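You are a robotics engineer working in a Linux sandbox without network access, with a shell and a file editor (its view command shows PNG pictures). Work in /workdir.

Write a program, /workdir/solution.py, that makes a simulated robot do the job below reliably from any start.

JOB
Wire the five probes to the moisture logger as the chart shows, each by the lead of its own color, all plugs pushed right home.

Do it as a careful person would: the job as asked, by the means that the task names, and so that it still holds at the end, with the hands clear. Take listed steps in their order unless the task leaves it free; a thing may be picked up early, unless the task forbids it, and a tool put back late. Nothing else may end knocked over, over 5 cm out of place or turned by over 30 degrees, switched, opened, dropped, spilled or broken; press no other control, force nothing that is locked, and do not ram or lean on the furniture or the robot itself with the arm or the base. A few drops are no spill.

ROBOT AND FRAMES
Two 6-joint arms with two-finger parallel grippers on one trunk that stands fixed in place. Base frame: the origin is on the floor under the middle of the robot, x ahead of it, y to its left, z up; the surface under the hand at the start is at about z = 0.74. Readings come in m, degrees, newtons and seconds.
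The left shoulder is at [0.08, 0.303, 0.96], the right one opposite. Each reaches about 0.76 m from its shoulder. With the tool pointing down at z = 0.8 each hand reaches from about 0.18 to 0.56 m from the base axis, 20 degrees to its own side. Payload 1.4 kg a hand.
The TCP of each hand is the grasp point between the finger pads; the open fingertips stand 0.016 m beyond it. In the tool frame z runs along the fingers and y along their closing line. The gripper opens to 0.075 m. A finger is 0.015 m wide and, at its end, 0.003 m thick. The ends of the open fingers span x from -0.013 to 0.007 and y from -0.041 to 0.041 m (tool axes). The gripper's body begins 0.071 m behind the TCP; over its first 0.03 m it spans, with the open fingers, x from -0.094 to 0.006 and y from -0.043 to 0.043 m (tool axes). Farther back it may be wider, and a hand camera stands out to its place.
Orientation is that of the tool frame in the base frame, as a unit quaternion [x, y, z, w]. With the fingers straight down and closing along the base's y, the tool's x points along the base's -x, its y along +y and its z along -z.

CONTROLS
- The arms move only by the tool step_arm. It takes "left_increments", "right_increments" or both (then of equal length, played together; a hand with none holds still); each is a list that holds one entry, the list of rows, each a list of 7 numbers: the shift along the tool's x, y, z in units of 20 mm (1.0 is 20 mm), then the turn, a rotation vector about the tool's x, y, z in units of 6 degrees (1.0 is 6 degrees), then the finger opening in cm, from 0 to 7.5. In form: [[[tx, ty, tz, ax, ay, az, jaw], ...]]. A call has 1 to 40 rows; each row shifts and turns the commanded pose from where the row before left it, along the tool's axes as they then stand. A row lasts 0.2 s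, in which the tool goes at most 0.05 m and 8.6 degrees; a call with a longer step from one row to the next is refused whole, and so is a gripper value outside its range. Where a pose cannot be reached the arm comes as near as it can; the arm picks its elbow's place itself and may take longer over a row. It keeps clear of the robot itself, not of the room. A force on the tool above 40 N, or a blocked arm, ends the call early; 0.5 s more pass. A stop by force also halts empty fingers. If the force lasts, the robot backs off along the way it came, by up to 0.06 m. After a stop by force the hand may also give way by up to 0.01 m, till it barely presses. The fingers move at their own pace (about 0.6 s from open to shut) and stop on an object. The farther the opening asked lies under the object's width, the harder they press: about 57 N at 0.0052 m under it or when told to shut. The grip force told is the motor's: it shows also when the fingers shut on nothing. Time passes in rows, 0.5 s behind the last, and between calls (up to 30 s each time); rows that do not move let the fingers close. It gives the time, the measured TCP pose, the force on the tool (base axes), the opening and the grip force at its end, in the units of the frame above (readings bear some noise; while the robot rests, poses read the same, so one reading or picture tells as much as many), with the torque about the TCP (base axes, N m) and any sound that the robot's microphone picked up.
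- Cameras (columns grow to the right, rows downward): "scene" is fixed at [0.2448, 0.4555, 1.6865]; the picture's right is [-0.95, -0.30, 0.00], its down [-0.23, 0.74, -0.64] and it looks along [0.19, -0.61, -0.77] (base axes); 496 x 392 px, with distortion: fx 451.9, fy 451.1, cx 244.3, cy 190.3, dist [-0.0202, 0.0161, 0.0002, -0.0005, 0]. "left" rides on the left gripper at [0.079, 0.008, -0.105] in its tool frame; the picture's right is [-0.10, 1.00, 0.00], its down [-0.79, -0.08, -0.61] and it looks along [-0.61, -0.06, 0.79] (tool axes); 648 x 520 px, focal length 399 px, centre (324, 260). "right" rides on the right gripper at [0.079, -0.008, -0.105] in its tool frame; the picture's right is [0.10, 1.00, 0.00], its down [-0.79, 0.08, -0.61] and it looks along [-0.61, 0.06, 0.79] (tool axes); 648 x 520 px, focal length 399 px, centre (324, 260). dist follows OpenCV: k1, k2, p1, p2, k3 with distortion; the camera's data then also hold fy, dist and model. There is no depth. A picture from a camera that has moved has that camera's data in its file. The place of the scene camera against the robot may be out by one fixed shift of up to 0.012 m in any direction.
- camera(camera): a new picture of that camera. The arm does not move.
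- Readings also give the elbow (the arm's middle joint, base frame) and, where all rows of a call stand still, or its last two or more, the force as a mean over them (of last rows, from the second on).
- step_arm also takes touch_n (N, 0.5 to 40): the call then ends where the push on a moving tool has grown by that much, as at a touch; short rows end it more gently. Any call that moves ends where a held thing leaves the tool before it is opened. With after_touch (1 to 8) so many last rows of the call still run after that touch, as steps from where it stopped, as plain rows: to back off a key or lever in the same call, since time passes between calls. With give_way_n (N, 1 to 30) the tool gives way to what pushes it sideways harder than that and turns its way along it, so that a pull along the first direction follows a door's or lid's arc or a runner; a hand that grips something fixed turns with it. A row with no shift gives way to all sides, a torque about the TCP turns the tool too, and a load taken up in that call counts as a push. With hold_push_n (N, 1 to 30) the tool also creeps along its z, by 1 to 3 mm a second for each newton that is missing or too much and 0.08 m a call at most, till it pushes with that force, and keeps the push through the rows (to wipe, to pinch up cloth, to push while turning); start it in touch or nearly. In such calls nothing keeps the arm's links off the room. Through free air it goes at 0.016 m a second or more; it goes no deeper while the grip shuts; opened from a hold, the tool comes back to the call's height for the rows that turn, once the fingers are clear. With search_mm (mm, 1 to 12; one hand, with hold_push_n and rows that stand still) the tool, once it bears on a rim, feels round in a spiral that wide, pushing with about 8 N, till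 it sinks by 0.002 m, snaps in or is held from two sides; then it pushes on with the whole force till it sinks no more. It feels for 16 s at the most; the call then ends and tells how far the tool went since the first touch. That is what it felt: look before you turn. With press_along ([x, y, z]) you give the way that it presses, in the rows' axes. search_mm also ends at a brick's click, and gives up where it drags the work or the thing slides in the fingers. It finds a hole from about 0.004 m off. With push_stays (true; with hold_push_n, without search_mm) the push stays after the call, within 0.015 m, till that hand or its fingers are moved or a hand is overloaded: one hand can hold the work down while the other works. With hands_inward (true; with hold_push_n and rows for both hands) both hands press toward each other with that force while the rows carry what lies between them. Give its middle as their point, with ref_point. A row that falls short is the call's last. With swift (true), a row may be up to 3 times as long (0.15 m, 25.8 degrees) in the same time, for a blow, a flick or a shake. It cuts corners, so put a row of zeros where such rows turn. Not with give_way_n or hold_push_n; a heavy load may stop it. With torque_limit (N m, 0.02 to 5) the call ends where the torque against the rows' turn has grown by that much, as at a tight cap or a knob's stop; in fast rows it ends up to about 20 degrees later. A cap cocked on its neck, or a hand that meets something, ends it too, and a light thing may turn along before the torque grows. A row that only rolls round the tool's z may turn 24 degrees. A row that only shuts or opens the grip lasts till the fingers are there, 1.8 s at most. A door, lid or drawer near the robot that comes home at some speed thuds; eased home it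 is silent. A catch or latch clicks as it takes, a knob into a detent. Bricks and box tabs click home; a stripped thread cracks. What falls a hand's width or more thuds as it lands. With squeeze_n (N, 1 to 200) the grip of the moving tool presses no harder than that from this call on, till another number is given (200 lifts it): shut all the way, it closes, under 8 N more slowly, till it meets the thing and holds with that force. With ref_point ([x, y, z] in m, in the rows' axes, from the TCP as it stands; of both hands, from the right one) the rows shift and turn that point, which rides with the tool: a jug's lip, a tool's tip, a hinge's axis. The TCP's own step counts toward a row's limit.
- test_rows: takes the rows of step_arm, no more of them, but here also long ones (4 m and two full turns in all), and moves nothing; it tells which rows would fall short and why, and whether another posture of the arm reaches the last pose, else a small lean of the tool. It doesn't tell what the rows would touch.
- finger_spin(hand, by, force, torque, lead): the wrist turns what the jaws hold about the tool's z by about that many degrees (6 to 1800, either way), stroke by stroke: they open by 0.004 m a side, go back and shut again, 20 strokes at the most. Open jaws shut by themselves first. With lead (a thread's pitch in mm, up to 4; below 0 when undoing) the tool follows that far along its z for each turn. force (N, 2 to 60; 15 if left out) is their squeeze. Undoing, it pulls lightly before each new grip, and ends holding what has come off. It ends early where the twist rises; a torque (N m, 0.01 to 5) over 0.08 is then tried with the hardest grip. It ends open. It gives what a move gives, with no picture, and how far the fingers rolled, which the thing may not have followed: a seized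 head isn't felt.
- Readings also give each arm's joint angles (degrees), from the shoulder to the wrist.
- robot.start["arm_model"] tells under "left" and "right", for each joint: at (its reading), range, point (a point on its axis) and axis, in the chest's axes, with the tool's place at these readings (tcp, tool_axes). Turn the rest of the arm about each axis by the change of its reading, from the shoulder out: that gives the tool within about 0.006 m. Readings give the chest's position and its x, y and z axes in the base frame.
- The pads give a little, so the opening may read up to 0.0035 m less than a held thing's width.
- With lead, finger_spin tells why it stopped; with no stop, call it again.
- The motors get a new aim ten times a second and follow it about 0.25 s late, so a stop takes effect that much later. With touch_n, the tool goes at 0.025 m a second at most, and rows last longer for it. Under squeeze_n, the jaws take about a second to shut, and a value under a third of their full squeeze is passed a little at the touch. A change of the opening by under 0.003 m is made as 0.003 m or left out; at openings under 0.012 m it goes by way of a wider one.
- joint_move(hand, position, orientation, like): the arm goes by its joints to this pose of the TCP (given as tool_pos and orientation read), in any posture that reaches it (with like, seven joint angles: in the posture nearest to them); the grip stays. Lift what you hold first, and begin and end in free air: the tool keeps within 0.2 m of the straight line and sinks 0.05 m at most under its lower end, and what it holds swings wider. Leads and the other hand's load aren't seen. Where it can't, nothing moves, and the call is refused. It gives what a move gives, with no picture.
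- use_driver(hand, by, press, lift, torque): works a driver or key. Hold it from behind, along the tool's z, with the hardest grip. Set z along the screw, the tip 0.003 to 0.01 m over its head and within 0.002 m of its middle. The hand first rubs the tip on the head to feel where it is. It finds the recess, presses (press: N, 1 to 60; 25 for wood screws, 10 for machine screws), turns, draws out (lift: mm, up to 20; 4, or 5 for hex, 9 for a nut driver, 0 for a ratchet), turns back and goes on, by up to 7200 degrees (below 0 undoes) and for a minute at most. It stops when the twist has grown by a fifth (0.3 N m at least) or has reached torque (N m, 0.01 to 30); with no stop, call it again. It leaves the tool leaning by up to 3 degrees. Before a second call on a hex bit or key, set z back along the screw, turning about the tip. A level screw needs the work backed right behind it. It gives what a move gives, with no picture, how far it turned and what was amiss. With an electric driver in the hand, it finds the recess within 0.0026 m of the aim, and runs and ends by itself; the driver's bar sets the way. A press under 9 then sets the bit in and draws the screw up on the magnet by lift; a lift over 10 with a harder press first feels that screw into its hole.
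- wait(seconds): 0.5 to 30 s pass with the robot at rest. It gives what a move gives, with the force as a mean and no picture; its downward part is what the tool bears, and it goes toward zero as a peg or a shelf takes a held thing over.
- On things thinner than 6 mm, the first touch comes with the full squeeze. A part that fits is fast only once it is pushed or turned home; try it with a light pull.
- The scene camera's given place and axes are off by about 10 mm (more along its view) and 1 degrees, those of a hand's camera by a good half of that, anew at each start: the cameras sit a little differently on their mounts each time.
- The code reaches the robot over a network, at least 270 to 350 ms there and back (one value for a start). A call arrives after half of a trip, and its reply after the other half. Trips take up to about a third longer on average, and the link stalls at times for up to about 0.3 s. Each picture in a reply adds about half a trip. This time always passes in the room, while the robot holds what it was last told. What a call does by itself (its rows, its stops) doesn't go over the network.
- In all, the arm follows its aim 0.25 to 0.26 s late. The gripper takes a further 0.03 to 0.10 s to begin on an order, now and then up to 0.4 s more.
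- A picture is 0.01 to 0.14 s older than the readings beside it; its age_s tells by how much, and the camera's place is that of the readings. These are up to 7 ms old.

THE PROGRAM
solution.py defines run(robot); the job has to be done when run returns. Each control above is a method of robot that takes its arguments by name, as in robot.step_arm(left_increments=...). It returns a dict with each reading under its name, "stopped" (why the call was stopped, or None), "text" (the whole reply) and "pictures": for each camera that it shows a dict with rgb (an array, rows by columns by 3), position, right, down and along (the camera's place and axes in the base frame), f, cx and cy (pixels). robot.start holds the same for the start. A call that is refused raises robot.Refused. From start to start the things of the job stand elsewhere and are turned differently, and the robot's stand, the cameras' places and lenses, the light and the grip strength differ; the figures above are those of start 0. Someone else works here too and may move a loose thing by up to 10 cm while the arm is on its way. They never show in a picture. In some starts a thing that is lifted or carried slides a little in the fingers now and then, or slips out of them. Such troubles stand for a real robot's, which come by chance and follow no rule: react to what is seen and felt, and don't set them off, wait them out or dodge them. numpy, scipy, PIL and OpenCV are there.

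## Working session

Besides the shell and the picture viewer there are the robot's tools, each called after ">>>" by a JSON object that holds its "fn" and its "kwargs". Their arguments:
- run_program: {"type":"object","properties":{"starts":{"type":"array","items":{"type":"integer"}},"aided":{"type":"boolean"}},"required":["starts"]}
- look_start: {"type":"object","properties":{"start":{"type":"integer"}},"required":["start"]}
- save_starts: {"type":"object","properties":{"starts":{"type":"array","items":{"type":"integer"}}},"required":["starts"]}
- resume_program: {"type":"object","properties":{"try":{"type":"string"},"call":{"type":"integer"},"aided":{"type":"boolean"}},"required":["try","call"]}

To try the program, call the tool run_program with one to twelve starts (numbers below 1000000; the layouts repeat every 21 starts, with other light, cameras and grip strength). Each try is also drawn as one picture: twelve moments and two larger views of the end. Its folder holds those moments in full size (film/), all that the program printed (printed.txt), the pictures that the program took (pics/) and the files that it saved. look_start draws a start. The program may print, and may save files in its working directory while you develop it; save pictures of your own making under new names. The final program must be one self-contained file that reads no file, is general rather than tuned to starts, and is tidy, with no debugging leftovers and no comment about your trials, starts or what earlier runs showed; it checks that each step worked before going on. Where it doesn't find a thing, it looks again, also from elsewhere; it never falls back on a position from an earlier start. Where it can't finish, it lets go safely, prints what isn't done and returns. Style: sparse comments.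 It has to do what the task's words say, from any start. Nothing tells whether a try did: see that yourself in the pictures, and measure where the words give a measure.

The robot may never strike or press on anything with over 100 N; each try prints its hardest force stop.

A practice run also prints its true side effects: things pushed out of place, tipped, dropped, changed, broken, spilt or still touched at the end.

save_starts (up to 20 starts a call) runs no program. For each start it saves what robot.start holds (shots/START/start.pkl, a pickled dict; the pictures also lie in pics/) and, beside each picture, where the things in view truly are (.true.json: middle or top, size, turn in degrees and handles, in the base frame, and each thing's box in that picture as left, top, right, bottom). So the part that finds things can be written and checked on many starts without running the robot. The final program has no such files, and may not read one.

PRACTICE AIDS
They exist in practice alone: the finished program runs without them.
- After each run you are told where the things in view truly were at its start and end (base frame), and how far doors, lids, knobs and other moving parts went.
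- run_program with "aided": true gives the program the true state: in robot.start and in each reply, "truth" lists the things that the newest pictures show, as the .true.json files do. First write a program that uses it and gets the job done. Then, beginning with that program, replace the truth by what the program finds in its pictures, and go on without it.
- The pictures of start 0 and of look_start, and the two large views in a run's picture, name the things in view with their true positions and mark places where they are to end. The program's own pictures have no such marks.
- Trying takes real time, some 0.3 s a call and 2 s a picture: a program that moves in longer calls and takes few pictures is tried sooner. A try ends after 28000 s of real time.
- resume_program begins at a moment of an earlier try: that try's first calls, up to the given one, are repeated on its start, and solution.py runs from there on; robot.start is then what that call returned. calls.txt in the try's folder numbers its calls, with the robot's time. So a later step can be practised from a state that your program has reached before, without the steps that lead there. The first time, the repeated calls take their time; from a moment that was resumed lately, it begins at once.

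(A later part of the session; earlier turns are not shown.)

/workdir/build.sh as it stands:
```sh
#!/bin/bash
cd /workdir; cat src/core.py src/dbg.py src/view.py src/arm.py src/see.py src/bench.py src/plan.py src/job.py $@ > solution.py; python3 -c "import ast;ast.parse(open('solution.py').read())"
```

```bash
cd /workdir && sed -n 1,350p src/job.py
```

```text
class Unfinished(Exception):
    pass


class Job:
    def __init__(self, robot):
        self.robot = robot
        self.arms = [Arm(robot, side) for side in ("left", "right")]
        self.bench = Bench()
        self.busy = None

    def park(self, arm):
        outward = heading(60 * arm.sign)
        p = arm.base + 0.3 * outward + 1.05 * UP
        arm.travel(p, arm.upright(p, -outward, 25))

    def use(self, arm):
        if self.busy not in (None, arm):
            self.park(self.busy)
            arm.settle()
        self.busy = arm
        return arm

    def nearest(self, point):
        return min(self.arms, key=lambda arm: norm(arm.base - flat(point)) - 0.06 * (arm is self.busy))

    def glance(self, target, distance=0.3, roll=0, arm=None):
        """A picture from above the target, or None if no arm gets there."""
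        arm = arm or self.nearest(target)
        inward = unit(arm.base - flat(target))
        for lean, extra in sorted(itertools.product(range(0, 55, 6), range(-100, 101, 20)),
                                  key=lambda c: c[0] + abs(c[1]) / 2):
            R = arm.upright(target, turn(UP * np.radians(roll + extra)) @ inward, lean)
            eye, axes = arm.eye(np.zeros(3), R)
            sight = axes @ unit([0, -0.3, 1])
            p = target - sight * max(distance, (0.9 + eye[2] - target[2]) / max(-sight[2], 0.3)) - eye
            if arm.margin(p, R) > 4:
                arm.jaw = 7.5
                self.use(arm).travel(p, R)
                return arm.look()
        return None

    def survey(self):
        """Find the logger, the probes, the table's rim and the leads, and calibrate both arms on the way."""
        bench, sights, tips = self.bench, [], []

        def note(view):
            if view is not None:
                sights.append((view, find_rings(view), find_sockets(view), []))

        self.use(self.arms[1])
        for arm in self.arms:
            for bearing, radius, lean in ((50, 0.3, 3), (30, 0.42, 10), (0, 0.42, 10), (0, 0.23, 0),
                                          (-40, 0.29, 3), (-32, 0.42, 10)):
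                outward = heading(bearing * arm.sign)
                p = arm.base + radius * outward + UP
                self.use(arm).travel(p, arm.upright(p, -outward, lean))
                note(arm.look())
        for attempt in range(6):
            points = max((view.on_plane(rings, PORT_Z) for view, rings, *_ in sights[::-1]),
                         key=lambda points: len(points) + 10 * (row_of_ports(points) is not None))
            if row_of_ports(points) is not None:
                bench.set_ports(points[row_of_ports(points)])
                break
            if len(points):
                note(self.glance(np.median(points, axis=0), 0.36, (0, 40, -40)[attempt % 3]))
        else:
            raise Unfinished("the logger was not found")
        ports = bench.ports()
        main = self.nearest(ports[2])
        for arm in sorted(self.arms, key=lambda arm: arm is main):
            if arm is main:
                shots = [(ports[0], 0.24, 70), (ports[1], 0.22, 10), (ports[2] + [0.06, 0, 0], 0.32, 0),
                         (ports[3], 0.22, -20), (ports[4], 0.24, -75)]
            else:
                end = ports[0 if arm.sign > 0 else 4]
                shots = [(end + [0.05, 0, 0], 0.3, 50), (end, 0.28, 0), (end + [0.1, 0.1 * arm.sign, 0], 0.28, -60)]
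            for shot in [(ports[2] + [0.1, 0.48 * arm.sign, 0], 0.38, 0)] + shots:
                note(self.glance(*shot, arm))
            own = [view for view, *_ in sights if view.arm is arm]
            pixels = find_fingertips(own)
            if pixels is not None:
                tips.append((own[0], pixels))
        for roll, aside in itertools.product((40, -40, 0), (0, -0.28, 0.28)):
            if bench.guess_sockets(sights):
                break
            note(self.glance(ports[2] + [0.12, aside, 0], 0.26, roll))
        else:
            raise Unfinished("not every probe was found")
        for loose in (True, False):
            bench.calibrate(self.arms, tips, sights, loose)
        views = [view for view, *_ in sights]
        bench.map_table(views)
        for colour in COLOURS:
            bench.plugs[colour] = merge_plugs(views, colour, bench)
            for view, _, _, plugs in sights:
                plugs += [(colour, view.project(centre)) for centre, *_ in find_plugs(view, colour, bench)]
        bench.calibrate(self.arms, tips, sights, False)
        bench.map_table(views)
        lid = bench.lid()
        bench.lid_pattern = pattern(max(views, key=lambda view: view.shows(lid).mean() - norm(view.origin - ports[2]) / 2), lid)
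        for colour in COLOURS:
            bench.plugs[colour] = merge_plugs(views, colour, bench)
            bench.cords[colour] = trace_cord(find_cord(views, colour, bench, TABLE + 0.009, 0.6), None)[0]
            bench.places[colour] = [centre for centre, _ in bench.plugs[colour]] or list(bench.cords[colour][::50])
        for view in views:
            bench.note(view)
        self.study_chart(main)

    def study_chart(self, arm):
        for aside, lean in itertools.product((0, 0.15, -0.15, 0.3, -0.3), (38, 46)):
            outward = unit(flat(self.bench.ports()[2]) + [0.4, aside, 0] - arm.base)
            p = arm.base + 0.36 * outward + 1.05 * UP
            arm.jaw = 0
            self.use(arm).travel(p, arm.upright(p, -outward, lean))
            self.bench.wiring = read_chart(arm.look())
            if self.bench.wiring:
                return
        raise Unfinished("the chart could not be read")

    def inspect(self, target, distance=0.3, rolls=(0,)):
        views = list(filter(None, (self.glance(target, distance, roll) for roll in rolls)))
        for view in views:
            self.bench.note(view)
        return views

    def spot_plugs(self, colour, views):
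        bench = self.bench
        bench.plugs[colour] = merge_plugs(views, colour, bench)[:2 if bench.anchor(colour) is None else 1]
        bench.places[colour] = [centre for centre, _ in bench.plugs[colour]] or bench.places[colour]
        log('located', colour, *[str(c * 1000) + str(a[:2] * 100) for c, a in bench.plugs[colour]], len(views), 'views', views and true_all(views[0], colour, self))
        return views

    def locate(self, colour):
        """Look for the loose plugs of a lead where they are expected."""
        views = []
        for target in self.bench.places[colour]:
            if not any(self.bench.shown(view, target + circle(0.04, 8)).mean() > 0.7 for view in views):
                views += self.inspect(target)
        return self.spot_plugs(colour, views)

    def traced(self, colour, views):
        """A cord's points, directions and ways; a loose lead is first taken to lie flat on the table."""
        anchor = self.bench.anchor(colour)
        for top, least in ((TABLE + 0.009, 0.6), (0.93, 1.0))[anchor is not None:]:
            cord, axes, way = trace_cord(find_cord(views, colour, self.bench, top, least), anchor)
            if way.max(initial=0) > 0.25:
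                break
        return cord, axes, way

    def search(self, colour):
        """Follow the cord of a lead in pictures from three sides: from where it is expected, else all over the table."""
        bench, views, visited = self.bench, [], []
        anchor, known, middle = bench.anchor(colour), bench.places[colour], at_height(bench.ports()[2], TABLE)
        if anchor is None:
            grid = [middle + [x, y, 0] for x in (0, 0.27) for y in np.arange(-0.5, 0.51, 0.25)]
            targets = known + sorted(grid, key=lambda place: norm(place - (known + [middle])[0]))
        else:
            targets = [anchor + 0.25 * (place - anchor) for place in known[:1]] + [anchor] + known + list(anchor + circle(0.15, 4))
        while targets and (anchor is None or len(views) < 9):
            target = targets.pop(0)
            if distances(flat(target), visited) < 0.08:
                continue
            visited.append(flat(target))
            first = self.inspect(target, 0.38)
            if first and cord_mask(first[0], colour).sum() > 150:
                views = views[-6:] + first + self.inspect(target, 0.38, (80, -80))
                cord, _, way = self.traced(colour, views)
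                log('  traced', colour, [view.n for view in views], len(way), way.max(initial=0).round(2))
                if len(way) and (way.max() > 0.25 if anchor is None else
                                 way.max() > 0.38 or bench.mapped(bench.ground, cord[way.argmax()]) < 0.008):
                    break
                targets[:0] = cord[np.argsort(way)[-1:]]
        return self.spot_plugs(colour, views)

    def seat_costs(self, colour, end):
        """For each arm: the cost of plugging into that hole, and the best angle between the plug and the fingers."""
        hole = self.bench.hole(colour, end)
        return {arm: min((plan_seat(arm, self.bench, hole, held_at(angle - 4), heading(0))[0] + (angle - 19) ** 2 / 30, angle)
                         for angle in range(22, 44, 3)) for arm in self.arms}

    def seats(self, colour, end):
        """For each arm: the usual cost of standing a plug up and plugging it into that hole."""
        hole = self.bench.hole(colour, end)
        return {arm: cost + (plan_pivot(arm, self.bench, colour, 78, goal, hole)[0] if cost < np.inf else 0)
                for arm, (cost, goal) in self.seat_costs(colour, end).items()}

    def plan_plugging(self, colour, end):
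        """The best way to pick up a plug of a lead and to stand it up for that hole: extra cost, grasp and angle."""
        bench, best = self.bench, (np.inf, None, None)
        usual = min(*self.seats(colour, end).values(), 30)
        for arm, (seat, goal) in self.seat_costs(colour, end).items():
            for centre, axis in bench.plugs[colour]:
                grasp = plan_grasp(arm, bench, one_rod(centre, axis), PLUG, PIN_FIRST_ANGLES)
                cost = seat + grasp.cost - usual
                if cost < best[0]:
                    cost += plan_pivot(arm, bench, colour, angle_of(gripped(grasp)), goal, centre)[0]
                    log('    option', arm.side, centre * 1000, 'seat', round(seat, 1), goal, 'grasp', round(grasp.cost, 1), 'usual', round(usual, 1), 'extra', round(cost, 1))
                    if cost < best[0]:
                        best = cost, grasp, goal
        return best

    def plan_put_down(self, arm, colour, end, plug):
        plan = plan_lay if self.bench.anchor(colour) is None else plan_place
        return plan(arm, self.bench, colour, plug, self.seats(colour, end))

    def plan_by_plug(self, colour, end):
        """The best grasp of a plug or its neck for moving a lead."""
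        best = np.inf, Grasp(np.inf)
        kinds = (PLUG, PLUG_ANGLES), (NECK, NECK_ANGLES)
        for kind, arm, (centre, axis) in itertools.product(kinds, self.arms, self.bench.plugs[colour]):
            grasp = plan_grasp(arm, self.bench, one_rod(centre, axis), *kind)
            if grasp.cost < best[0]:
                cost = grasp.cost + self.plan_put_down(arm, colour, end, gripped(grasp)).cost
                log('  by plug', arm.side, centre * 1000, *np.round([grasp.cost, cost], 1))
                if cost < best[0]:
                    best = cost, grasp
        return best[1]

    def plan_by_cord(self, colour, end, views, traced):
        """The best grasp of the cord for moving a lead, the way along the cord to it, and how to lay the lead out."""
        bench, anchor, best = self.bench, self.bench.anchor(colour), (np.inf, Grasp(np.inf), None, None)
        others = [find_cord(views, c, bench) for c in COLOURS if c != colour]
        rods, ways = cord_rods(bench, *traced, others, traced[2].max() / 2 if anchor is None else 0.34)
        for arm in self.arms:
            grasp = plan_grasp(arm, bench, rods, CORD, CORD_ANGLES)
            if grasp.arm:
                lay = (self.plan_put_down(arm, colour, end, None) if anchor is None else
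                       plan_draw(arm, bench, colour, end, ways[grasp.which], np.sign(grasp.tilt[0, 0]), self.seats(colour, end)))
                log('  by cord', arm.side, grasp.centre * 1000, *np.round([grasp.cost, lay.cost, ways[grasp.which]], 2))
                if grasp.cost + lay.cost < best[0]:
                    best = grasp.cost + lay.cost, grasp, ways[grasp.which], lay
        return best[1:]

    def sight_rod(self, view, colour, grasp, cord):
        """The middle and the axis of the plug or the piece of cord that is about to be grasped, or None."""
        if grasp.part is CORD:
            across = np.cross(UP, grasp.axis)
            shift = cord_shift(view, colour, grasp.centre + cord, across)
            return None if shift is None else (grasp.centre + shift * across, grasp.axis)
        seen = [plug[:2] for plug in find_plugs(view, colour, self.bench)
                if plug[1] @ grasp.axis > 0.7 and norm(plug[0] - grasp.centre) < 0.02]
        return min(seen, key=lambda plug: norm(plug[0] - grasp.centre), default=None)

    def approach(self, grasp, colour):
        """Come down over a plug or a cord, looking at it twice. Gives the grasp as it then stands, or None."""
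        bench, arm, cord = self.bench, self.use(grasp.arm), self.bench.cords[colour] - grasp.centre
        spot = grasp.centre - grasp.part.setback * grasp.axis
        doubts, tries = (sum(norm(place - spot) < 0.015 for place in places) for places in (bench.doubted, bench.tried))
        arm.settle()
        for gap, go in ((HOVER, arm.travel), (0.024, arm.move)):
            p, R = grasp_pose(grasp.centre, grasp.axis, grasp.part, grasp.tilt)
            arm.jaw = 100 * grasp.opening
            go(p - gap * R[:, 2], R)
            view = arm.look()
            seen = self.sight_rod(view, colour, grasp, cord[lengths(cord - 0.006 * UP) < 0.02])
            log('  seen', view.n, seen and ((seen[0] - grasp.centre) * 1000, seen[1][:2] * 100))
            if seen:
                grasp = grasp._replace(centre=seen[0], axis=seen[1])
            if gap == HOVER and not (seen or doubts) and view.shows(grasp.centre + np.outer([-0.022, 0, 0.022], grasp.axis)).all():
                bench.doubted.append(spot)
                return None
            if gap == HOVER and grasp.part is PLUG and tries < 2 and crowding(view, grasp.centre, grasp.axis) > 0.16:
                log('! crowded')
                bench.tried.append(spot)
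                return None
            if arm.margin(*grasp_pose(grasp.centre, grasp.axis, grasp.part, grasp.tilt)) < -1:
                alike = grasp.angles[np.cos(np.radians(grasp.angles[:, 0])) * grasp.tilt[0, 0] > 0]
                grasp = plan_grasp(arm, bench, one_rod(grasp.centre, grasp.axis), grasp.part, alike)
                log('! replan', round(grasp.cost, 1))
                if grasp.arm is None:
                    bench.tried.append(spot)
                    return None
        return grasp

    def pinch(self, grasp):
        """Set the fingers down round a part of a lead, shut them and lift it. False if they then hold nothing."""
        arm, part = grasp.arm, grasp.part
        p, R = grasp_pose(grasp.centre, grasp.axis, part, grasp.tilt)
        p = p + (0.008 * abs(grasp.tilt[0, 1]) - 0.002) * grasp.axis * (part is PLUG)
        # A leaning hand shuts toward its lower finger, which stays where it stands on the table.
        p = p + R[:, 1] * np.clip(0.9 * R[2, 1], -0.5, 0.5) * min(grasp.opening / 2 - part.radius, 0.009)
        arm.move(p - 0.014 * R[:, 2], R, rest=1)
        if norm(np.cross(arm.pose()[0] - p, R[:, 2])) > 0.002:
            arm.inch(arm.joints(p - 0.012 * R[:, 2], R) - arm.q - arm.slack, 2)
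        arm.move(p - 0.004 * UP, R, 0.006)
        if arm.pose()[0][2] < p[2] - 0.002:
            arm.move(p - 0.01 * UP, R, 0.006, 1)
        for _ in range(3 if grasp.centre[2] < TABLE + 0.008 else 0):
            if arm.rise(-0.004 - 0.004 * (abs(R[2, 1]) > 0.2)) > -0.002:
                break
        log('  off', R.T @ (arm.pose()[0] - p) * 1000)
        if abs(R[2, 1]) > 0.1 and part is not PLUG:
            arm.grip(1.25, squeeze_n=20)
            arm.rise(-0.006)
            log('  off2', R.T @ (arm.pose()[0] - p) * 1000, arm.look().n)
        arm.grip(0, squeeze_n=20)
        arm.grip(0, 2, squeeze_n=part.squeeze)
        log('  off3', R.T @ (arm.pose()[0] - p) * 1000)
        if arm.holds(part):
            arm.move(p - (HOVER if part is PLUG else 0.02) * R[:, 2], R, 0.015)
        log('  holds', arm.holds(part), arm.opening)
        return arm.holds(part)

    def pick_up(self, planned, colour):
        """Take a lead by a plug or by its cord. Gives the grasp as it was made, or None."""
        log('grasp', planned.arm.side, planned.part.radius, planned.centre * 1000, 'cost', round(planned.cost, 1), Rot.from_matrix(planned.tilt).as_euler('ZXY', degrees=True), planned.opening)
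        bench, grasp = self.bench, self.approach(planned, colour)
        if grasp and self.pinch(grasp):
            bench.expect(colour, *bench.places[colour])
            grasp.arm.tether = bench.anchor(colour)
            return grasp
        if grasp:
            bench.tried.append(planned.centre - planned.part.setback * planned.axis)
            self.let_go(grasp.arm)
        return None

    def let_go(self, arm):
        arm.held = arm.tether = None
        arm.grip(2.4)
        p, R = arm.pose()
        arm.move(p + 0.05 * UP, R, 0.012, 0)

    def lower(self, arm):
        """Bring what the arm may still hold down to just over whatever stands below it."""
        p, R = arm.pose()
        places = p - np.outer(np.arange(0, p[2] - TABLE - 0.045, 0.01), UP)
        if arm.holds() and len(places):
            free = (hand_room(self.bench, hand_at(places, R, 0.024)) > 0.03) & (arm.margin(places, R) > 0)
            arm.move(places[max(np.cumprod(free).sum() - 1, 0)], R, 0.015)

    def leave(self, arm, colour, places):
        """Let go of a lead, which is to lie at these places, or else somewhere under the hand."""
        if places is None:
            self.lower(arm)
        self.bench.expect(colour, *([arm.tip()] + self.bench.places[colour][:2] if places is None else places))
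        self.let_go(arm)

    def convey(self, arm, *stages):
        """Follow lists of poses one after the other. False as soon as the lead is lost."""
        for poses in stages:
            arm.follow([pose for a, b in zip([arm.pose()] + poses, poses) for pose in arm.line(a, b, 0.022)], 4)
            if not arm.holds():
                log('! LOST')
                return False
        return True

    def hoist(self, arm, lay):
```

```bash
cd /workdir && sed -n 351,700p src/job.py
```

```text
        """Lift a loose lead till it hangs clear of everything, swing it over and let it down."""
        p, first = arm.pose()[0] + 0.08 * UP, lay.poses[0][0]
        top, over = (hanging_pose(arm, at_height(point, HOIST_Z), lay.roll)[0] for point in (p, first))
        log('hoist', lay.line[0] * 1000, lay.line[-1] * 1000, round(lay.cost, 1), np.degrees([roll_of(arm), lay.roll]))
        return self.convey(arm, glide(arm, (p, roll_of(arm)), (at_height(p, HOIST_Z), lay.roll), 16),
                           glide(arm, (top, lay.roll), (over, lay.roll), int(8 + 45 * norm(over - top))),
                           glide(arm, (over, lay.roll), (first, lay.roll), 8), lay.poses)

    def draw_out(self, arm, anchor, way, lay):
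        """Lift the held cord round its seated plug, neither taut nor slack, and lay the loose plug down."""
        reach, dome = 0.8 * way + 0.015, []
        ends = (np.r_[arm.pose()[0], roll_of(arm)], np.r_[lay.poses[0][0], lay.roll])
        for *point, roll in np.linspace(*ends, 24):
            offset = flat(point - anchor)
            offset *= min(0.8 * reach / max(norm(offset), 0.01), 1)
            dome.append(hanging_pose(arm, anchor + offset + np.sqrt(reach ** 2 - offset @ offset) * UP, roll))
        log('draw', lay.line[3] * 1000, round(lay.cost, 1), np.degrees([ends[0][3], lay.roll]))
        return self.convey(arm, dome, lay.poses)

    def put_down(self, arm, colour, end, plug):
        """Lay the plug that the arm may still hold beside the logger."""
        lay = self.plan_put_down(arm, colour, end, plug) if arm.holds() else Lay(np.inf)
        log('put down', round(lay.cost, 1), lay.poses and (lay.line[0] * 1000, (lay.line[0] - lay.line[1])[:2] * 4000))
        done = False
        if lay.poses and self.bench.anchor(colour) is None:
            done = self.hoist(arm, lay)
        elif lay.poses:
            (p, R), = lay.poses
            done = (arm.travel(p + lay.line[1] - lay.line[0] + 0.06 * UP, R) and arm.move(p + 0.02 * UP, R, rest=0)
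                    and arm.move(p, R, 0.008))
        self.leave(arm, colour, lay.line[1:2] if done else None)

    def move_by_plug(self, colour, end, planned):
        grasp = self.pick_up(planned, colour)
        if grasp:
            self.put_down(grasp.arm, colour, end, gripped(grasp))

    def move_by_cord(self, colour, planned, way, lay):
        arm, anchor = planned.arm, self.bench.anchor(colour)
        if not self.pick_up(planned, colour):
            return
        if anchor is None:
            self.leave(arm, colour, lay.line[[9, 14]] if self.hoist(arm, lay) else None)
        else:
            self.leave(arm, colour, lay.line[3:4] if self.draw_out(arm, anchor, way, lay) else None)

    def drag(self, arm, lay):
        """Set the shut fingertips down behind a cord and draw them over the table."""
        log('drag', arm.side, lay.line * 1000, round(lay.cost, 1), 'lean', np.degrees(np.arccos(-lay.poses[0][1][2, 2])).round())
        p, R = lay.poses[0]
        self.bench.tried.append(lay.line[0])
        self.use(arm).settle()
        arm.jaw = 2.4
        if not arm.travel(p + 0.03 * UP, R):
            return
        arm.grip(0, 2)
        log("  look", arm.look().n)
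        arm.move(p + 0.002 * UP, R, 0.008)
        for _ in range(6):
            if arm.rise(-0.004) > -0.002:
                break
        sink = (arm.pose()[0][2] - p[2] - 0.01) * UP
        arm.follow([pose for (a, A), (b, B) in zip(lay.poses, lay.poses[1:]) for pose in arm.line((a + sink, A), (b + sink, B), 0.007)])
        log("  look", arm.look().n)
        p, R = arm.pose()
        arm.move(p + 0.04 * UP, R, 0.012, 0)

    def sight_plug(self, arm, colour):
        """How the plug sits in the fingers, looked at from more than one place if need be; None if it is gone."""
        for _ in range(3):
            if not arm.holds(PLUG):
                break
            plug = find_held(arm.look(), colour)
            if plug is not None:
                return plug
            p, R = arm.pose()
            arm.move(p + 0.03 * UP + 0.03 * unit(arm.base - flat(p)), R)
        return None

    def lever(self, arm, wall, held, goal, lever):
        """One stroke against a wall with the plug held loosely. Gives the pose at its end, or None."""
        inward, shares = wall[1], np.linspace(0, 1, 13)
        p, R = pivot_path(wall, held, goal, shares, lever)
        go = arm.move if norm(arm.pose()[0] - p[0]) < 0.1 else arm.travel
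        if not (go(p[0] - 0.02 * inward + 0.06 * UP, R[0]) and arm.move(p[0] - 0.012 * inward, R[0], 0.015, 0)):
            return None
        arm.grip(0, 2, squeeze_n=1)
        # The arm yields like a spring, so it is aimed beyond the path by as much as it falls short.
        beyond, step = 0.002, 0.008
        for stage in (np.arange(7), np.arange(7, 13), [12, 12], [12, 12], [12, 12]):
            lead = beyond + step * np.minimum(np.arange(1, len(stage) + 1) / 2, 1)
            if not (arm.follow(list(zip(p[stage] + np.outer(lead, inward), R[stage]))) and arm.holds(PLUG)):
                break
            end, k, beyond = arm.pose(), stage[-1], lead[-1]
            step = np.clip((p[k] - end[0] + (R[k] - end[1]) @ PINCH) @ inward, -0.006, 0.006)
            log('  stage', np.round([1000 * beyond, 1000 * step, np.degrees(np.arcsin(-end[1][:, 2] @ inward))], 1))
            if k == 12 and step < 0.0015:
                break
        end = arm.pose()
        arm.move(end[0] - 0.01 * inward, end[1], 0.01, 0)
        arm.grip(0, 2, squeeze_n=200)
        arm.move(end[0] - 0.03 * inward + 0.065 * UP, end[1])
        return end

    def stand_up(self, arm, colour, held, goal):
        """Lever the plug against a wall until it points nearly along the fingers."""
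        plug, wall, deeper = find_held(arm.look(), colour, held - 8, held + 8) or held_at(held), None, 0
        for stroke in range(4):
            last, wall = wall, plan_pivot(arm, self.bench, colour, held, goal, arm.pose()[0])[1]
            if wall is None or not arm.holds(PLUG):
                break
            deeper *= last is not None and norm(flat(wall[0] - last[0])) < 0.04
            log('wall', wall[0] * 1000, wall[1][:2] * 100, wall[2], 'goal', goal, 'deeper', round(deeper * 1000, 1))
            end = self.lever(arm, (wall[0] + deeper * wall[1], *wall[1:]), held, goal, norm(plug[0] - PINCH))
            plug = self.sight_plug(arm, colour)
            if plug is None or angle_of(plug) < goal + 7 + 2 * stroke:
                break
            held = angle_of(plug) + 4
            if end is None or stroke > 0:
                self.bench.stalled.append(wall[0])
            if end is not None:
                deeper = np.clip((end[0] + end[1] @ plug[0] - wall[0]) @ wall[1] + PIN_RADIUS, -0.004, 0.03)
        arm.held = plug
        return plug is not None and 3 < angle_of(plug) < 46

    def sight_hole(self, arm, colour, end, trail):
        """Hold the plug upright over its hole. Gives the hole's place and the pattern round it, or None."""
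        bench = self.bench
        for attempt in range(4):
            hole = bench.hole(colour, end)
            cost, R = plan_seat(arm, bench, hole, arm.held, turn(UP * (0, 0, 1.2, -1.2)[attempt]) @ trail)
            if cost == np.inf or not arm.travel(hole + 0.022 * UP - R @ arm.held[0], R):
                return None
            view, angle = arm.look(), angle_of(arm.held)
            bench.note(view)
            plug = find_held(view, colour, -10, 54)
            if plug is not None and plug[2] > arm.held[2] - 0.3:
                arm.held = plug
            if abs(angle_of(arm.held) - angle) > 2.5 and not attempt:
                continue
            seen = find_hole(view, hole, 0.012) if norm(bench.hole(colour, end) - hole) < 0.008 else None
            log('  hole', view.n, None if seen is None else (seen - hole) * 1000, 'seat', round(cost, 1), true_held(view, colour))
            if seen is not None:
                grid = level_grid(seen, 0, (0.018, 0.018), 0.0003)
                return seen, pattern(view, grid, lengths(grid - seen) < 0.002 + (PORT_RADIUS if end == "port" else SOCKET_RADIUS))
            arm.move(hole + 0.12 * UP - R @ arm.held[0], R)
            bench.note(arm.look())
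        return None

    def insert(self, arm, colour, end, trail):
        """Set the pin down, see how far off the hole it is and set it down again, till it sinks in; then push it home."""
        sighted = self.sight_hole(arm, colour, end, trail)
        if sighted is None:
            return False
        hole, patch = sighted
        R = arm.pose()[1]
        away = unit(flat(hole - arm.eye(*arm.pose())[0]))
        aside = np.cross(UP, away)

        def offset():
            view = arm.look()
            score, shift = match(pattern(view, level_grid(hole, 0, (0.028, 0.028), 0.0003)), patch)
            miss = view.on_plane(view.project(arm.tip()), hole[2]) - hole - 0.0003 * np.r_[shift, 0]
            log('  offset', view.n, np.array([miss @ away, miss @ aside]) * 1000, 'score', round(float(score), 2), 'shift', shift * 0.3, 'tip', (arm.tip() - hole) * 1000, true_held(view, colour))
            return miss

        arc, target = arm.jacobian()[:, 1], hole + 0.003 * away + 0.002 * aside
        arm.move(target + 0.01 * arc / arc[2] - R @ arm.held[0], R, 0.008)
        arm.snapped, level, near = False, None, 0
        for _ in range(12):
            if not arm.holds(PLUG):
                return False
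            if level:
                arm.steer(target)
            arm.touch_down(level or hole[2], bool(level))
            miss, z = offset(), arm.tip()[2]
            level = z if level is None or abs(z - level - 0.001) < 0.003 or z > level else level
            if abs(miss @ aside) < 0.0025 and miss @ away < 0.0025:
                if 0.0006 < norm(miss) < 0.0025:
                    arm.press(-4 * UP - 2 * unit(miss))
                arm.press(-12 * UP, 3)
                log('  pressed', round((arm.tip()[2] - level) * 1000, 1))
                if arm.snapped or (arm.tip()[2] < level - 0.0035 and offset() @ away < -0.003):
                    return self.push_home(arm, hole, away, level)
                arm.press(-UP, 2)
                miss = offset()
                if arm.tip()[2] < level - 0.0015 and miss @ away < -0.0025:
                    return self.push_home(arm, hole, away, level)
                near += norm(miss) < 0.0012
            target = arm.tip() - miss + 0.0004 * min(near, 4) * turn(UP * 2.4 * near) @ away
            arm.rise(level + 0.005 - arm.tip()[2] + 0.01 * (miss @ away < -0.006))
        return False

    def push_home(self, arm, hole, away, level):
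        """Push ever harder, rocking the plug, until it snaps in. Where it sticks part way, grip it anew."""
        pivot, aside = hole - 0.004 * UP, np.cross(UP, away)
        rocks = ((21, -3, 0), (25, -3, 0), (25, -6, 0), (25, 0, 0), (25, 3, 0), (25, -9, 0), (25, -4, 4), (25, -4, -4),
                 (25, -12, 0), (29, -6, 0), (33, -3, 0), (36, 0, 0))
        for _ in range(3):
            for force in (16, 21):
                if not arm.snapped:
                    arm.press(-force * UP, 2)
                    log('  push', force, 0, 0, arm.snapped)
            p, R = arm.pose()
            for force, a, b in rocks:
                if arm.snapped or not arm.holds(PLUG):
                    break
                tilt = turn(np.radians(a) * aside + np.radians(b) * away)
                arm.press(-force * UP, 2, arm.joints(pivot + tilt @ (p - pivot), tilt @ R))
                log('  push', force, a, b, arm.snapped)
            arm.press(0 * UP, 2)
            log('  pushed', arm.snapped, 'depth', round((level - arm.tip()[2]) * 1000, 1))
            if arm.snapped or arm.tip()[2] > level - 0.005 or not arm.holds(PLUG):
                break
            arm.grip(1.9, 2)
            arm.grip(0, 3)
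        return arm.snapped

    def seat(self, arm, colour, end, trail):
        """Insert the held plug; if that fails, see anew how it sits in the fingers and try once more."""
        for _ in range(2):
            if self.insert(arm, colour, end, trail):
                return True
            p, R = arm.pose()
            arm.move(p + 0.03 * UP, R, 0.006, 0)
            plug = self.sight_plug(arm, colour)
            if plug is None or not 3 < angle_of(plug) < 46:
                break
            arm.held = plug
        return False

    def plug_in(self, colour, end, planned, goal):
        arm, bench, grasp = planned.arm, self.bench, self.pick_up(planned, colour)
        if grasp is None:
            return
        trail, places = heading(0), []
        ready = self.stand_up(arm, colour, angle_of(gripped(grasp)), goal)
        if ready and bench.anchor(colour) is None:
            lay = plan_trail(arm, bench, colour, end, arm.held, self.seats(colour, other(end)))
            trail, places = unit(lay.line[1] - lay.line[0]), [lay.line[3]]
            ready = self.hoist(arm, lay)
        if ready and self.seat(arm, colour, end, trail):
            bench.seated.add((colour, end))
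            bench.tried, bench.doubted, bench.stalled = [], [], []
            log('SEATED', colour, end)
            self.leave(arm, colour, places)
        else:
            log('FAILED', colour, end)
            self.put_down(arm, colour, end, arm.held or gripped(grasp))
            self.inspect(bench.ports()[2])

    def advance(self, colour, end, limit):
        """Plug in if the cost of that is under the limit; else bring the lead to a better place and return False."""
        bench = self.bench
        for look in (self.locate, self.search):
            views = look(colour)
            cost, grasp, goal = self.plan_plugging(colour, end)
            log('plan', colour, end, round(cost, 1))
            if cost < limit:
                self.plug_in(colour, end, grasp, goal)
                return True
            grasp = self.plan_by_plug(colour, end)
            if grasp.cost < 18:
                self.move_by_plug(colour, end, grasp)
                return False
        traced, cord, drags = self.traced(colour, views), Grasp(np.inf), []
        if len(traced[0]):
            bench.cords[colour] = traced[0]
            cord, way, lay = self.plan_by_cord(colour, end, views, traced)
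            if bench.anchor(colour) is None and min(cord.cost + 4, grasp.cost) > 22:
                drags = [(arm, drag) for arm in self.arms for drag in [plan_drag(arm, bench, *traced)] if drag.poses]
        if drags:
            self.drag(*min(drags, key=lambda drag: drag[1].cost))
        elif cord.cost + 4 < grasp.cost:
            self.move_by_cord(colour, cord, way, lay)
        elif grasp.arm:
            self.move_by_plug(colour, end, grasp)
        return False

    def open_ends(self, colour):
        return [end for end in ENDS if (colour, end) not in self.bench.seated]

    def wire(self, colour):
        moves = 0
        for _ in range(10):
            if not self.open_ends(colour) or moves > 6:
                break
            checkpoint(self)
            try:
                moves = 0 if self.advance(colour, self.open_ends(colour)[0], 9 + 4 * moves) else moves + 1
            except (self.robot.Refused, ValueError) as trouble:
                log('! TROUBLE', __import__('traceback').format_exc())
                print(f"A try at the {colour} lead was broken off: {trouble}")
                self.busy.settle()
                self.leave(self.busy, colour, None)
                moves += 1

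    def order(self):
        """The leads that lie nearest come first, as their places are needed for laying out the others."""
        def rank(colour):
            depth = max((place[0] for place in self.bench.places[colour]), default=1)
            return 200 * depth + min(self.plan_plugging(colour, ENDS[0])[0], 20)

        return sorted((colour for colour in COLOURS if self.open_ends(colour)), key=rank)

    def verify(self):
        """Look over all the holes; one that is empty in two pictures has lost its plug."""
        bench, views = self.bench, []
        for hole in sorted((bench.hole(*key) for key in bench.seated), key=lambda hole: hole[1]):
            if sum(view.shows(hole + circle(0.02, 8)).all() and norm(view.origin - hole) < 0.4 for view in views) < 2:
                views += self.inspect(hole + [0, 0.06, 0], 0.3, (25, -25))
        for (colour, end), count in collections.Counter(key for view in views for key in bench.empty_holes(view)).items():
            log('! EMPTY', colour, end, count)
            if count > 1:
                bench.seated.remove((colour, end))
                bench.expect(colour, bench.hole(colour, end))


def run(robot):
    job = Job(Spy(robot)) if not RESUME else restore(robot)
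    try:
        if not job.bench.wiring:
            job.survey()
        for _ in range(3):
            for colour in job.order():
                job.wire(colour)
            job.verify()
            if not any(map(job.open_ends, COLOURS)):
                break
    except (Unfinished, robot.Refused) as trouble:
        print("Stopped early:", trouble)
    finally:
        dump(job)
    job.park(job.busy)
    for colour in COLOURS:
        for end in job.open_ends(colour):
            print(f"Not done: the {colour} lead is not in its {end}.")
```

```bash
cd /workdir && sed -n 262,335p src/see.py; ./build.sh; cat dg.py; cat nv.py
```

```text
    from_ahead = [(tint, (13.5, 6.5), (14.9, 6.5), 180 + arc, 0.4, 3), (tint, (-13.5, 6.5), (-14.9, 6.5), arc, 0.4, 2),
                  (light, (-24.2, 2.3), (-22.8, 2.6), wide, 0.7, 1.5)]
    sides = [(tint, (a, 6), (a, 7), (-90, 90), 0.4, 0.7) for a in (-8, 0, 6, 12)]
    sides += [(light, (a, r + 0.5), (a, r - 0.5), (-90, 90), 0.7, 0.5) for a, r in ((-19, 3.3), (-22.5, 2.8))]
    pin = np.hstack([drop(view.tone, *edge) for edge in (((28, 0), (29.4, 0), (0,)), ((27.2, 1), (28.3, 1.8), (-90, 90)),
                                                         ((25, 1.5), (25, 2.5), (-90, 90)))])
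    return np.where(tail_first, fit(from_behind), fit(from_ahead) - 0.5) + fit(sides) + 1.5 * np.tanh(lengths(pin) / 0.4).mean(axis=1)


def find_held(view, colour, least=-10, most=120):
    """The tip, the axis (in the tool's axes) and the score of a plug held between these angles to the fingers, or None."""
    def plugs(x):
        axis = np.column_stack([np.sin(x[:, 0]), 0 * x[:, 0], np.cos(x[:, 0])])
        return PINCH + x[:, 1:2] * axis + x[:, 2:] * [0, 1, 0], axis

    def best(*ranges):
        x = np.array(list(itertools.product(*ranges)))
        centre, axis = plugs(x)
        score = held_likeness(view, colour, view.p + centre @ view.R.T, axis @ view.R.T)
        return x[score > score.max() - 0.02].mean(axis=0), score.max()

    angles, shifts = np.radians(np.arange(least, most + 1)), np.arange(-0.009, 0.013, 0.0003)
    x, _ = best(angles[::3], shifts[::2], [-0.0006, 0.0006])
    x, _ = best(x[:1], x[1:2], np.linspace(-0.0015, 0.0015, 21))
    x, score = best(angles, shifts, x[2:])
    (centre,), (axis,) = plugs(x[None])
    log('  held', view.n, colour, 'alpha', np.degrees(x[0]).round(1), x[1:3] * 1000, 'score', np.round(score, 1), true_alpha(view, colour))
    return (centre + (PLUG_HALF + PIN_LENGTH) * axis, axis, score) if score > np.interp(x[0], [1.0, 1.3], [6.7, 4.5]) else None


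def angle_of(plug):
    return np.degrees(np.arctan2(plug[1][0], plug[1][2]))


def level_grid(centre, yaw, half, cell):
    a, b = np.meshgrid(*(np.arange(-round(h / cell), round(h / cell) + 1) * cell for h in half), indexing="ij")
    return centre + a[..., None] * heading(yaw) + b[..., None] * heading(yaw + 90)


def pattern(view, points, window=True):
    """The fine detail that a picture shows on a level grid, and how far each place of it counts."""
    plan = sample(view.tone, view.project(points))
    seen = cv2.GaussianBlur(np.float32(cv2.erode(np.uint8(view.shows(points)), np.ones((7, 7))) * window), (0, 0), 1.5)
    detail = cv2.GaussianBlur(plan, (0, 0), 1) - cv2.GaussianBlur(plan, (0, 0), 2.5)
    return detail * (seen / np.hypot(lengths(detail), 0.08))[..., None], seen


def match(wide, patch):
    """How well a pattern fits in a wider one, and by how many cells it then lies off the middle."""
    def product(a, b):
        return cv2.matchTemplate(np.float32(a), np.float32(b), cv2.TM_CCORR)

    energy = np.sum(patch[0] ** 2, axis=2)
    shared = product(wide[1] ** 2, energy) + 0.1 * energy.sum()
    score = product(wide[0], patch[0]) / np.sqrt(shared * (abs(product(np.sum(wide[0] ** 2, axis=2), patch[1] ** 2)) + 0.1 * shared))
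    i, j = np.add(np.unravel_index(score[1:-1, 1:-1].argmax(), np.subtract(score.shape, 2)), 1)
    fine = [np.clip((c - a) / max(4 * b - 2 * a - 2 * c, 1e-9), -1, 1) for a, b, c in (score[i - 1:i + 2, j], score[i, j - 1:j + 2])]
    return score[i, j], np.array([i, j]) + fine - np.array(score.shape) // 2


def find_hole(view, guess, reach):
    """The middle of the dark spot nearest to the guess, on the guess's level, or None."""
    points = level_grid(guess, 0, (reach + 0.004,) * 2, 0.0003)
    plan = cv2.GaussianBlur(sample(view.bright, view.project(points)), (0, 0), 1)
    seen = cv2.erode(np.uint8(view.shows(points)), hoop(9)) * (lengths(points - guess) < reach)
    depth = (cv2.erode(plan, hoop(9)) - cv2.dilate(plan, hoop(1, 3))) * seen
    if depth.max() < 0.25:
        return None
    near = lengths(points - points[np.unravel_index(depth.argmax(), depth.shape)]) < 0.0028
    dark = np.maximum(np.median(plan[near]) / 2 + plan[near].min() / 2 + 0.1 - plan[near], 0)
    return np.average(points[near], axis=0, weights=dark)
import sys,re,glob
def nums(s): return [float(x) for x in re.findall(r'-?\d+\.?\d*(?:e-?\d+)?',s)]
for run in sys.argv[1:]:
  for d in sorted(glob.glob(f'runs/{run}*')) if not run[-1].isdigit() or '_' not in run else [f'runs/{run}']:
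    print('==',d); line=''; off=0; pushes=[]
    for l in open(d+'/log.txt'):
        l=l.rstrip(); t=l.strip()
        if l.startswith('#'):
            if 'stopped' in l: line+=f' STOP@{l.split()[0][1:]}'
            elif 'reach' in l: line+=f' REACH@{l.split()[0][1:]}'
            continue
        if t.startswith('CHECKPOINT'):
            if line: print(line)
            line=t.split()[1]; off=0
        elif t.startswith('located'):
            a=t.split('TRUE')[0]; P=re.findall(r'\[([^\]]*)\]\[([^\]]*)\]',a)
            import math
            line+=' '+t.split()[1][0]+' '+''.join('(%d,%d>%d)'%(*nums(p)[:2],math.degrees(math.atan2(*nums(q)[::-1]))) for p,q in P)+'v'+re.search(r'(\d+) views',t).group(1)
        elif t.startswith('plan'): line+=' '+t.split()[2]+':'+t.split()[3]
        elif t.startswith('grasp'): w=t.split(); line+=' G'+w[1][0].upper()+{'0.002':'c','0.003':'n'}.get(w[2],'')+'%s'%str([int(x) for x in nums(t.split('cost')[1])[1:4]]).replace(' ','')
        elif t.startswith(('off ','off2','off3')): line+='%s'%str([int(round(x)) for x in nums(t[4:])[:3]]).replace(' ','')
        elif t.startswith('holds False'): line+=' MISS'
        elif t.startswith('put down'): n=nums(t); line+=' put'+(str([int(x) for x in n[1:3]]).replace(' ','') if len(n)>2 else ' NONE')
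        elif t.startswith('hoist'): line+=' HO'
        elif t.startswith('draw'): line+=' DRAW'
        elif t.startswith('drag'): line+=' DRAG'+str([int(x) for x in nums(t)[:6]]).replace(' ','')
        elif t.startswith('traced'): line+=' tr'+t.split()[-1]
        elif t.startswith('seen') and 'None' in t: line+=' unseen'
        elif t.startswith('wall'): line+=' W'
        elif t.startswith('stage'): line+='|%d'%nums(t)[0]
        elif t.startswith('held'): line+=' %d'%nums(t)[1]+('?' if 0<float(re.search(r'score (\S+)',t).group(1))<6.5 else '')
        elif t.startswith('not held'): line+=' notheld'
        elif t.startswith('hole'): line+=' H'+('-' if 'None' in t else ''); line+=('t'+re.search(r'tilt (\d+)',t).group(1) if 'tilt' in t else '')
        elif t.startswith('offset'): line+='.'
        elif t.startswith('push '): line+='p'
        elif t.split()[0] in('SEATED','FAILED'): line+=' '+t.split()[0]
        elif t.startswith('SOCKET'): line+=' sock'
        elif t.startswith('LOGGER'): line+=' logger'
        elif t.startswith('!'): line+=' '+t
    print(line)
from dev import *
# nv.py run:n ... : the first picture at or after call n
ims=[];labels=[]
for a in sys.argv[1:]:
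    if ':' not in a: continue
    run,ns=a.split(':'); run=run.replace('.','_start')
    N=[d['n'] for d in pickle.load(open(f'runs/{run}/state.pkl','rb'))['views']]
    want={min(n for n in N if n>=int(x)) for x in ns.split(',')}
    job,V=load(run,want)
    for v in V: ims.append(bgr(v)[:400,64:584]); labels.append(f'{run[9:]}:{v.n}')
mont(ims,'v/a.png',3,0.85,labels)
```

>>> {"fn": "resume_program", "kwargs": {"try": "034_start47", "call": 103, "aided": true}}

```text
start 47: the program crashed; ended at 600 s after 117 calls; force stops 0; side effects: none; picture: runs/040_start47/film.png
truly, at the start (base frame, m): blue probe lead middle [0.448, -0.598, 0.743]; blue probe plug middle [0.386, -0.487, 0.746], turned 25.0 degrees; blue probe plug middle [0.431, -0.472, 0.746], turned 49.0 degrees; green probe lead middle [0.641, -0.21, 0.743]; green probe plug middle [0.653, -0.081, 0.746], turned 154.0 degrees; green probe plug middle [0.698, -0.099, 0.746], turned 152.0 degrees; yellow probe lead middle [0.436, 0.0, 0.743]; yellow probe plug middle [0.385, 0.117, 0.746], turned 45.0 degrees; yellow probe plug middle [0.431, 0.127, 0.746], turned 24.0 degrees; white probe lead middle [0.684, -0.037, 0.743]; white probe plug middle [0.722, 0.085, 0.746], turned 125.0 degrees; white probe plug middle [0.765, 0.062, 0.746], turned 138.0 degrees; red probe lead middle [0.66, -0.611, 0.743]; red probe plug middle [0.636, -0.486, 0.746], turned 39.0 degrees; red probe plug middle [0.684, -0.486, 0.746], turned 170.0 degrees; long walnut block middle [0.402, 0.645, 0.749], turned -91.0 degrees
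truly, at the end (base frame, m): blue probe lead middle [0.365, -0.103, 0.723]; blue probe plug middle [0.333, -0.102, 0.534], turned -55.0 degrees; blue probe plug middle [0.441, -0.138, 0.797], turned -58.0 degrees; green probe lead middle [0.641, -0.21, 0.743]; green probe plug middle [0.653, -0.081, 0.746], turned 154.0 degrees; green probe plug middle [0.698, -0.099, 0.746], turned 152.0 degrees; yellow probe lead middle [0.436, 0.0, 0.743]; yellow probe plug middle [0.385, 0.117, 0.746], turned 52.0 degrees; yellow probe plug middle [0.431, 0.127, 0.746], turned 24.0 degrees; white probe lead middle [0.684, -0.037, 0.743]; white probe plug middle [0.722, 0.085, 0.746], turned 125.0 degrees; white probe plug middle [0.765, 0.062, 0.746], turned 138.0 degrees; red probe lead middle [0.66, -0.611, 0.743]; red probe plug middle [0.636, -0.486, 0.746], turned 39.0 degrees; red probe plug middle [0.684, -0.486, 0.746], turned 170.0 degrees; moisture logger middle [0.433, -0.227, 0.762], turned -92.0 degrees
Traceback (most recent call last):
  File "solution.py", line 2186, in run
    job.wire(colour)
    ~~~~~~~~^^^^^^^^
  File "solution.py", line 2150, in wire
    moves = 0 if self.advance(colour, self.open_ends(colour)[0], 9 + 4 * moves) else moves + 1
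                 ~~~~~~~~~~~~^^^^^^^^^^^^^^^^^^^^^^^^^^^^^^^^^^^^^^^^^^^^^^^^^^
  File "solution.py", line 2116, in advance
    views = look(colour)
  File "solution.py", line 1679, in search
    views = views[-6:] + first + self.inspect(target, 0.38, (80, -80))
                                 ~~~~~~~~~~~~^^^^^^^^^^^^^^^^^^^^^^^^^
  File "solution.py", line 1634, in inspect
    views = list(filter(None, (self.glance(target, distance, roll) for roll in rolls)))
  File "solution.py", line 1634, in <genexpr>
    views = list(filter(None, (self.glance(target, distance, roll) for roll in rolls)))
                               ~~~~~~~~~~~^^^^^^^^^^^^^^^^^^^^^^^^
  File "solution.py", line 1552, in glance
    return arm.look()
           ~~~~~~~~^^
  File "solution.py", line 405, in look
    picture = self.robot.camera(camera=self.side)["pictures"][self.side]
              ~~~~~~~~~~~~~~~~~^^^^^^^^^^^^^^^^^^
  File "solution.py", line 184, in f
    if _N[0]>PARAM.get('limit',1500): raise SystemError('limit')
                                      ^^^^^^^^^^^^^^^^^^^^^^^^^^
SystemError: limit
```

```bash
cd /workdir && python3 dg.py 040_start47; grep -v '^#' runs/040_start47/log.txt | cut -c1-220 | head -80
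```

```text
== runs/040_start47
103 b v1 probe:inf tr0.18 b v3 probe:inf GRc[0,0,-12][2,2,7][2,2,7] DRAW
128 b v1 probe:inf tr0.18 b v3 probe:inf GLc[0,0,-12][0,-1,1][0,-2,1] DRAW
153 b v1 probe:inf tr0.18 b v3 probe:inf GLc[180,0,0][0,0,-1][-2,0,-1] DRAW
182 b v1 probe:inf tr0.18 b v3 probe:inf GLc[180,0,-12][-2,-4,-2][-2,-5,0] DRAW
211 b v1 probe:inf
CHECKPOINT 103
located blue 1 views TRUE [ 336. -213.  488.]2 [ 441. -138.  797.]1
plan blue probe inf
  lid 107 0.68 [1.7 0. ] share 1.0
  lid 109 0.66 [-2.2 -0.1] share 0.9
  lid 111 0.7 [ 2.  -2.1] share 0.96
  traced blue [107, 109, 111] 80 0.18
located blue 3 views TRUE [ 329.9 -212.3  488. ]2 [ 434.9 -137.3  797. ]1
plan blue probe inf
  by cord left [ 338.8 -220.8  746.6] 38.6 30.26 0.16
  by cord right [ 338.8 -220.8  746.6] 28.45 30.26 0.16
grasp right 0.002 [ 338.8 -220.8  746.6] cost 28.5 [ -0.   0. -12.] 0.022
  seen 114 (array([0., 0., 0.]), array([-78.9, -61.5]))
  seen 116 (array([ 0.3, -0.4,  0. ]), array([-78.9, -61.5]))
  off [1.7 2.4 6.9]
  off3 [1.7 2.  6.7]
  holds True 0.0031
draw [416.2  23.1 740. ] 30.3 [  22.5 -107.7]
CHECKPOINT 128
located blue 1 views TRUE [ 363.9 -121.3  492. ]7 [ 434.9 -137.3  797. ]1
plan blue probe inf
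  lid 132 0.64 [ 0.1 -0.8] share 0.71
  lid 134 0.53 [-1.2 -1. ] share 0.44
  lid 136 0.55 [ 2.6 -1.8] share 0.64
  traced blue [132, 134, 136] 77 0.18
located blue 3 views TRUE [ 347.9 -109.3  489. ]2 [ 434.9 -137.3  797. ]1
plan blue probe inf
  by cord left [325.  -93.4 742. ] 32.58 30.26 0.18
  by cord right [325.  -93.4 742. ] 32.58 30.26 0.18
grasp left 0.002 [325.  -93.4 742. ] cost 32.6 [ -0.   0. -12.] 0.022
  seen 141 (array([-0.3,  3. ,  0. ]), array([-99.5,  -9.7]))
  seen 143 (array([ 0.1, -1. ,  0. ]), array([-99.5,  -9.7]))
  off [-0.1 -0.9  0.7]
  off3 [-0.1 -2.5  0.8]
  holds True 0.0034
draw [416.2  23.1 740. ] 30.3 [ 62.  -43.5]
CHECKPOINT 153
located blue 1 views TRUE [ 370.9 -143.3  494. ]11 [ 434.9 -136.3  797. ]1
plan blue probe inf
  lid 159 0.62 [1.9 0.3] share 0.71
  lid 161 0.51 [-0.7 -0.7] share 0.43
  lid 163 0.52 [ 0.5 -2.5] share 0.63
  traced blue [159, 161, 163] 73 0.18
located blue 3 views TRUE [ 345.9 -112.3  487. ]2 [ 434.9 -137.3  797. ]1
plan blue probe inf
  by cord left [323.8 -96.5 742. ] 31.93 30.26 0.18
  by cord right [323.8 -96.5 742. ] 32.44 30.26 0.18
grasp left 0.002 [323.8 -96.5 742. ] cost 31.9 [180.   0.   0.] 0.022
  seen 169 (array([-0.9,  2.3,  0. ]), array([-92.9, -37. ]))
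  seen 171 (array([ 1.8, -4.6,  0. ]), array([-92.9, -37. ]))
  off [-0.5  0.3 -0.8]
  off3 [-2.  -0.3 -0.8]
  holds True 0.0034
draw [416.2  23.1 740. ] 30.3 [-102.   107.7]
CHECKPOINT 182
located blue 1 views TRUE [ 328.9 -102.3  541. ]2 [ 434.9 -136.3  797. ]1
plan blue probe inf
  lid 188 0.62 [-0.5 -0.2] share 0.7
  lid 190 0.55 [-0.3 -1. ] share 0.44
  lid 192 0.59 [ 2.8 -2.1] share 0.65
  traced blue [188, 190, 192] 80 0.18
located blue 3 views TRUE [ 328.9 -102.3  541. ]2 [ 434.9 -136.3  797. ]1
plan blue probe inf
  by cord left [351.7 -79.4 744.9] 28.3 30.26 0.16
  by cord right [351.7 -79.4 744.9] 28.3 30.26 0.16
grasp left 0.002 [351.7 -79.4 744.9] cost 28.3 [180.   0. -12.] 0.022
  seen 197 (array([0., 0., 0.]), array([99.8, -5.9]))
  seen 199 (array([-0.1, -2. ,  0. ]), array([99.8, -5.9]))
  off [-2.4 -4.2 -2.2]
  off3 [-2.3 -4.6 -0.3]
  holds True 0.0037
draw [416.2  23.1 740. ] 30.3 [ 49.9 107.7]
CHECKPOINT 211
located blue 1 views TRUE [ 326.9 -101.3  534. ]2 [ 434.9 -137.3  797. ]0
plan blue probe inf
  lid 217 0.64 [2.  0.1] share 0.72
```

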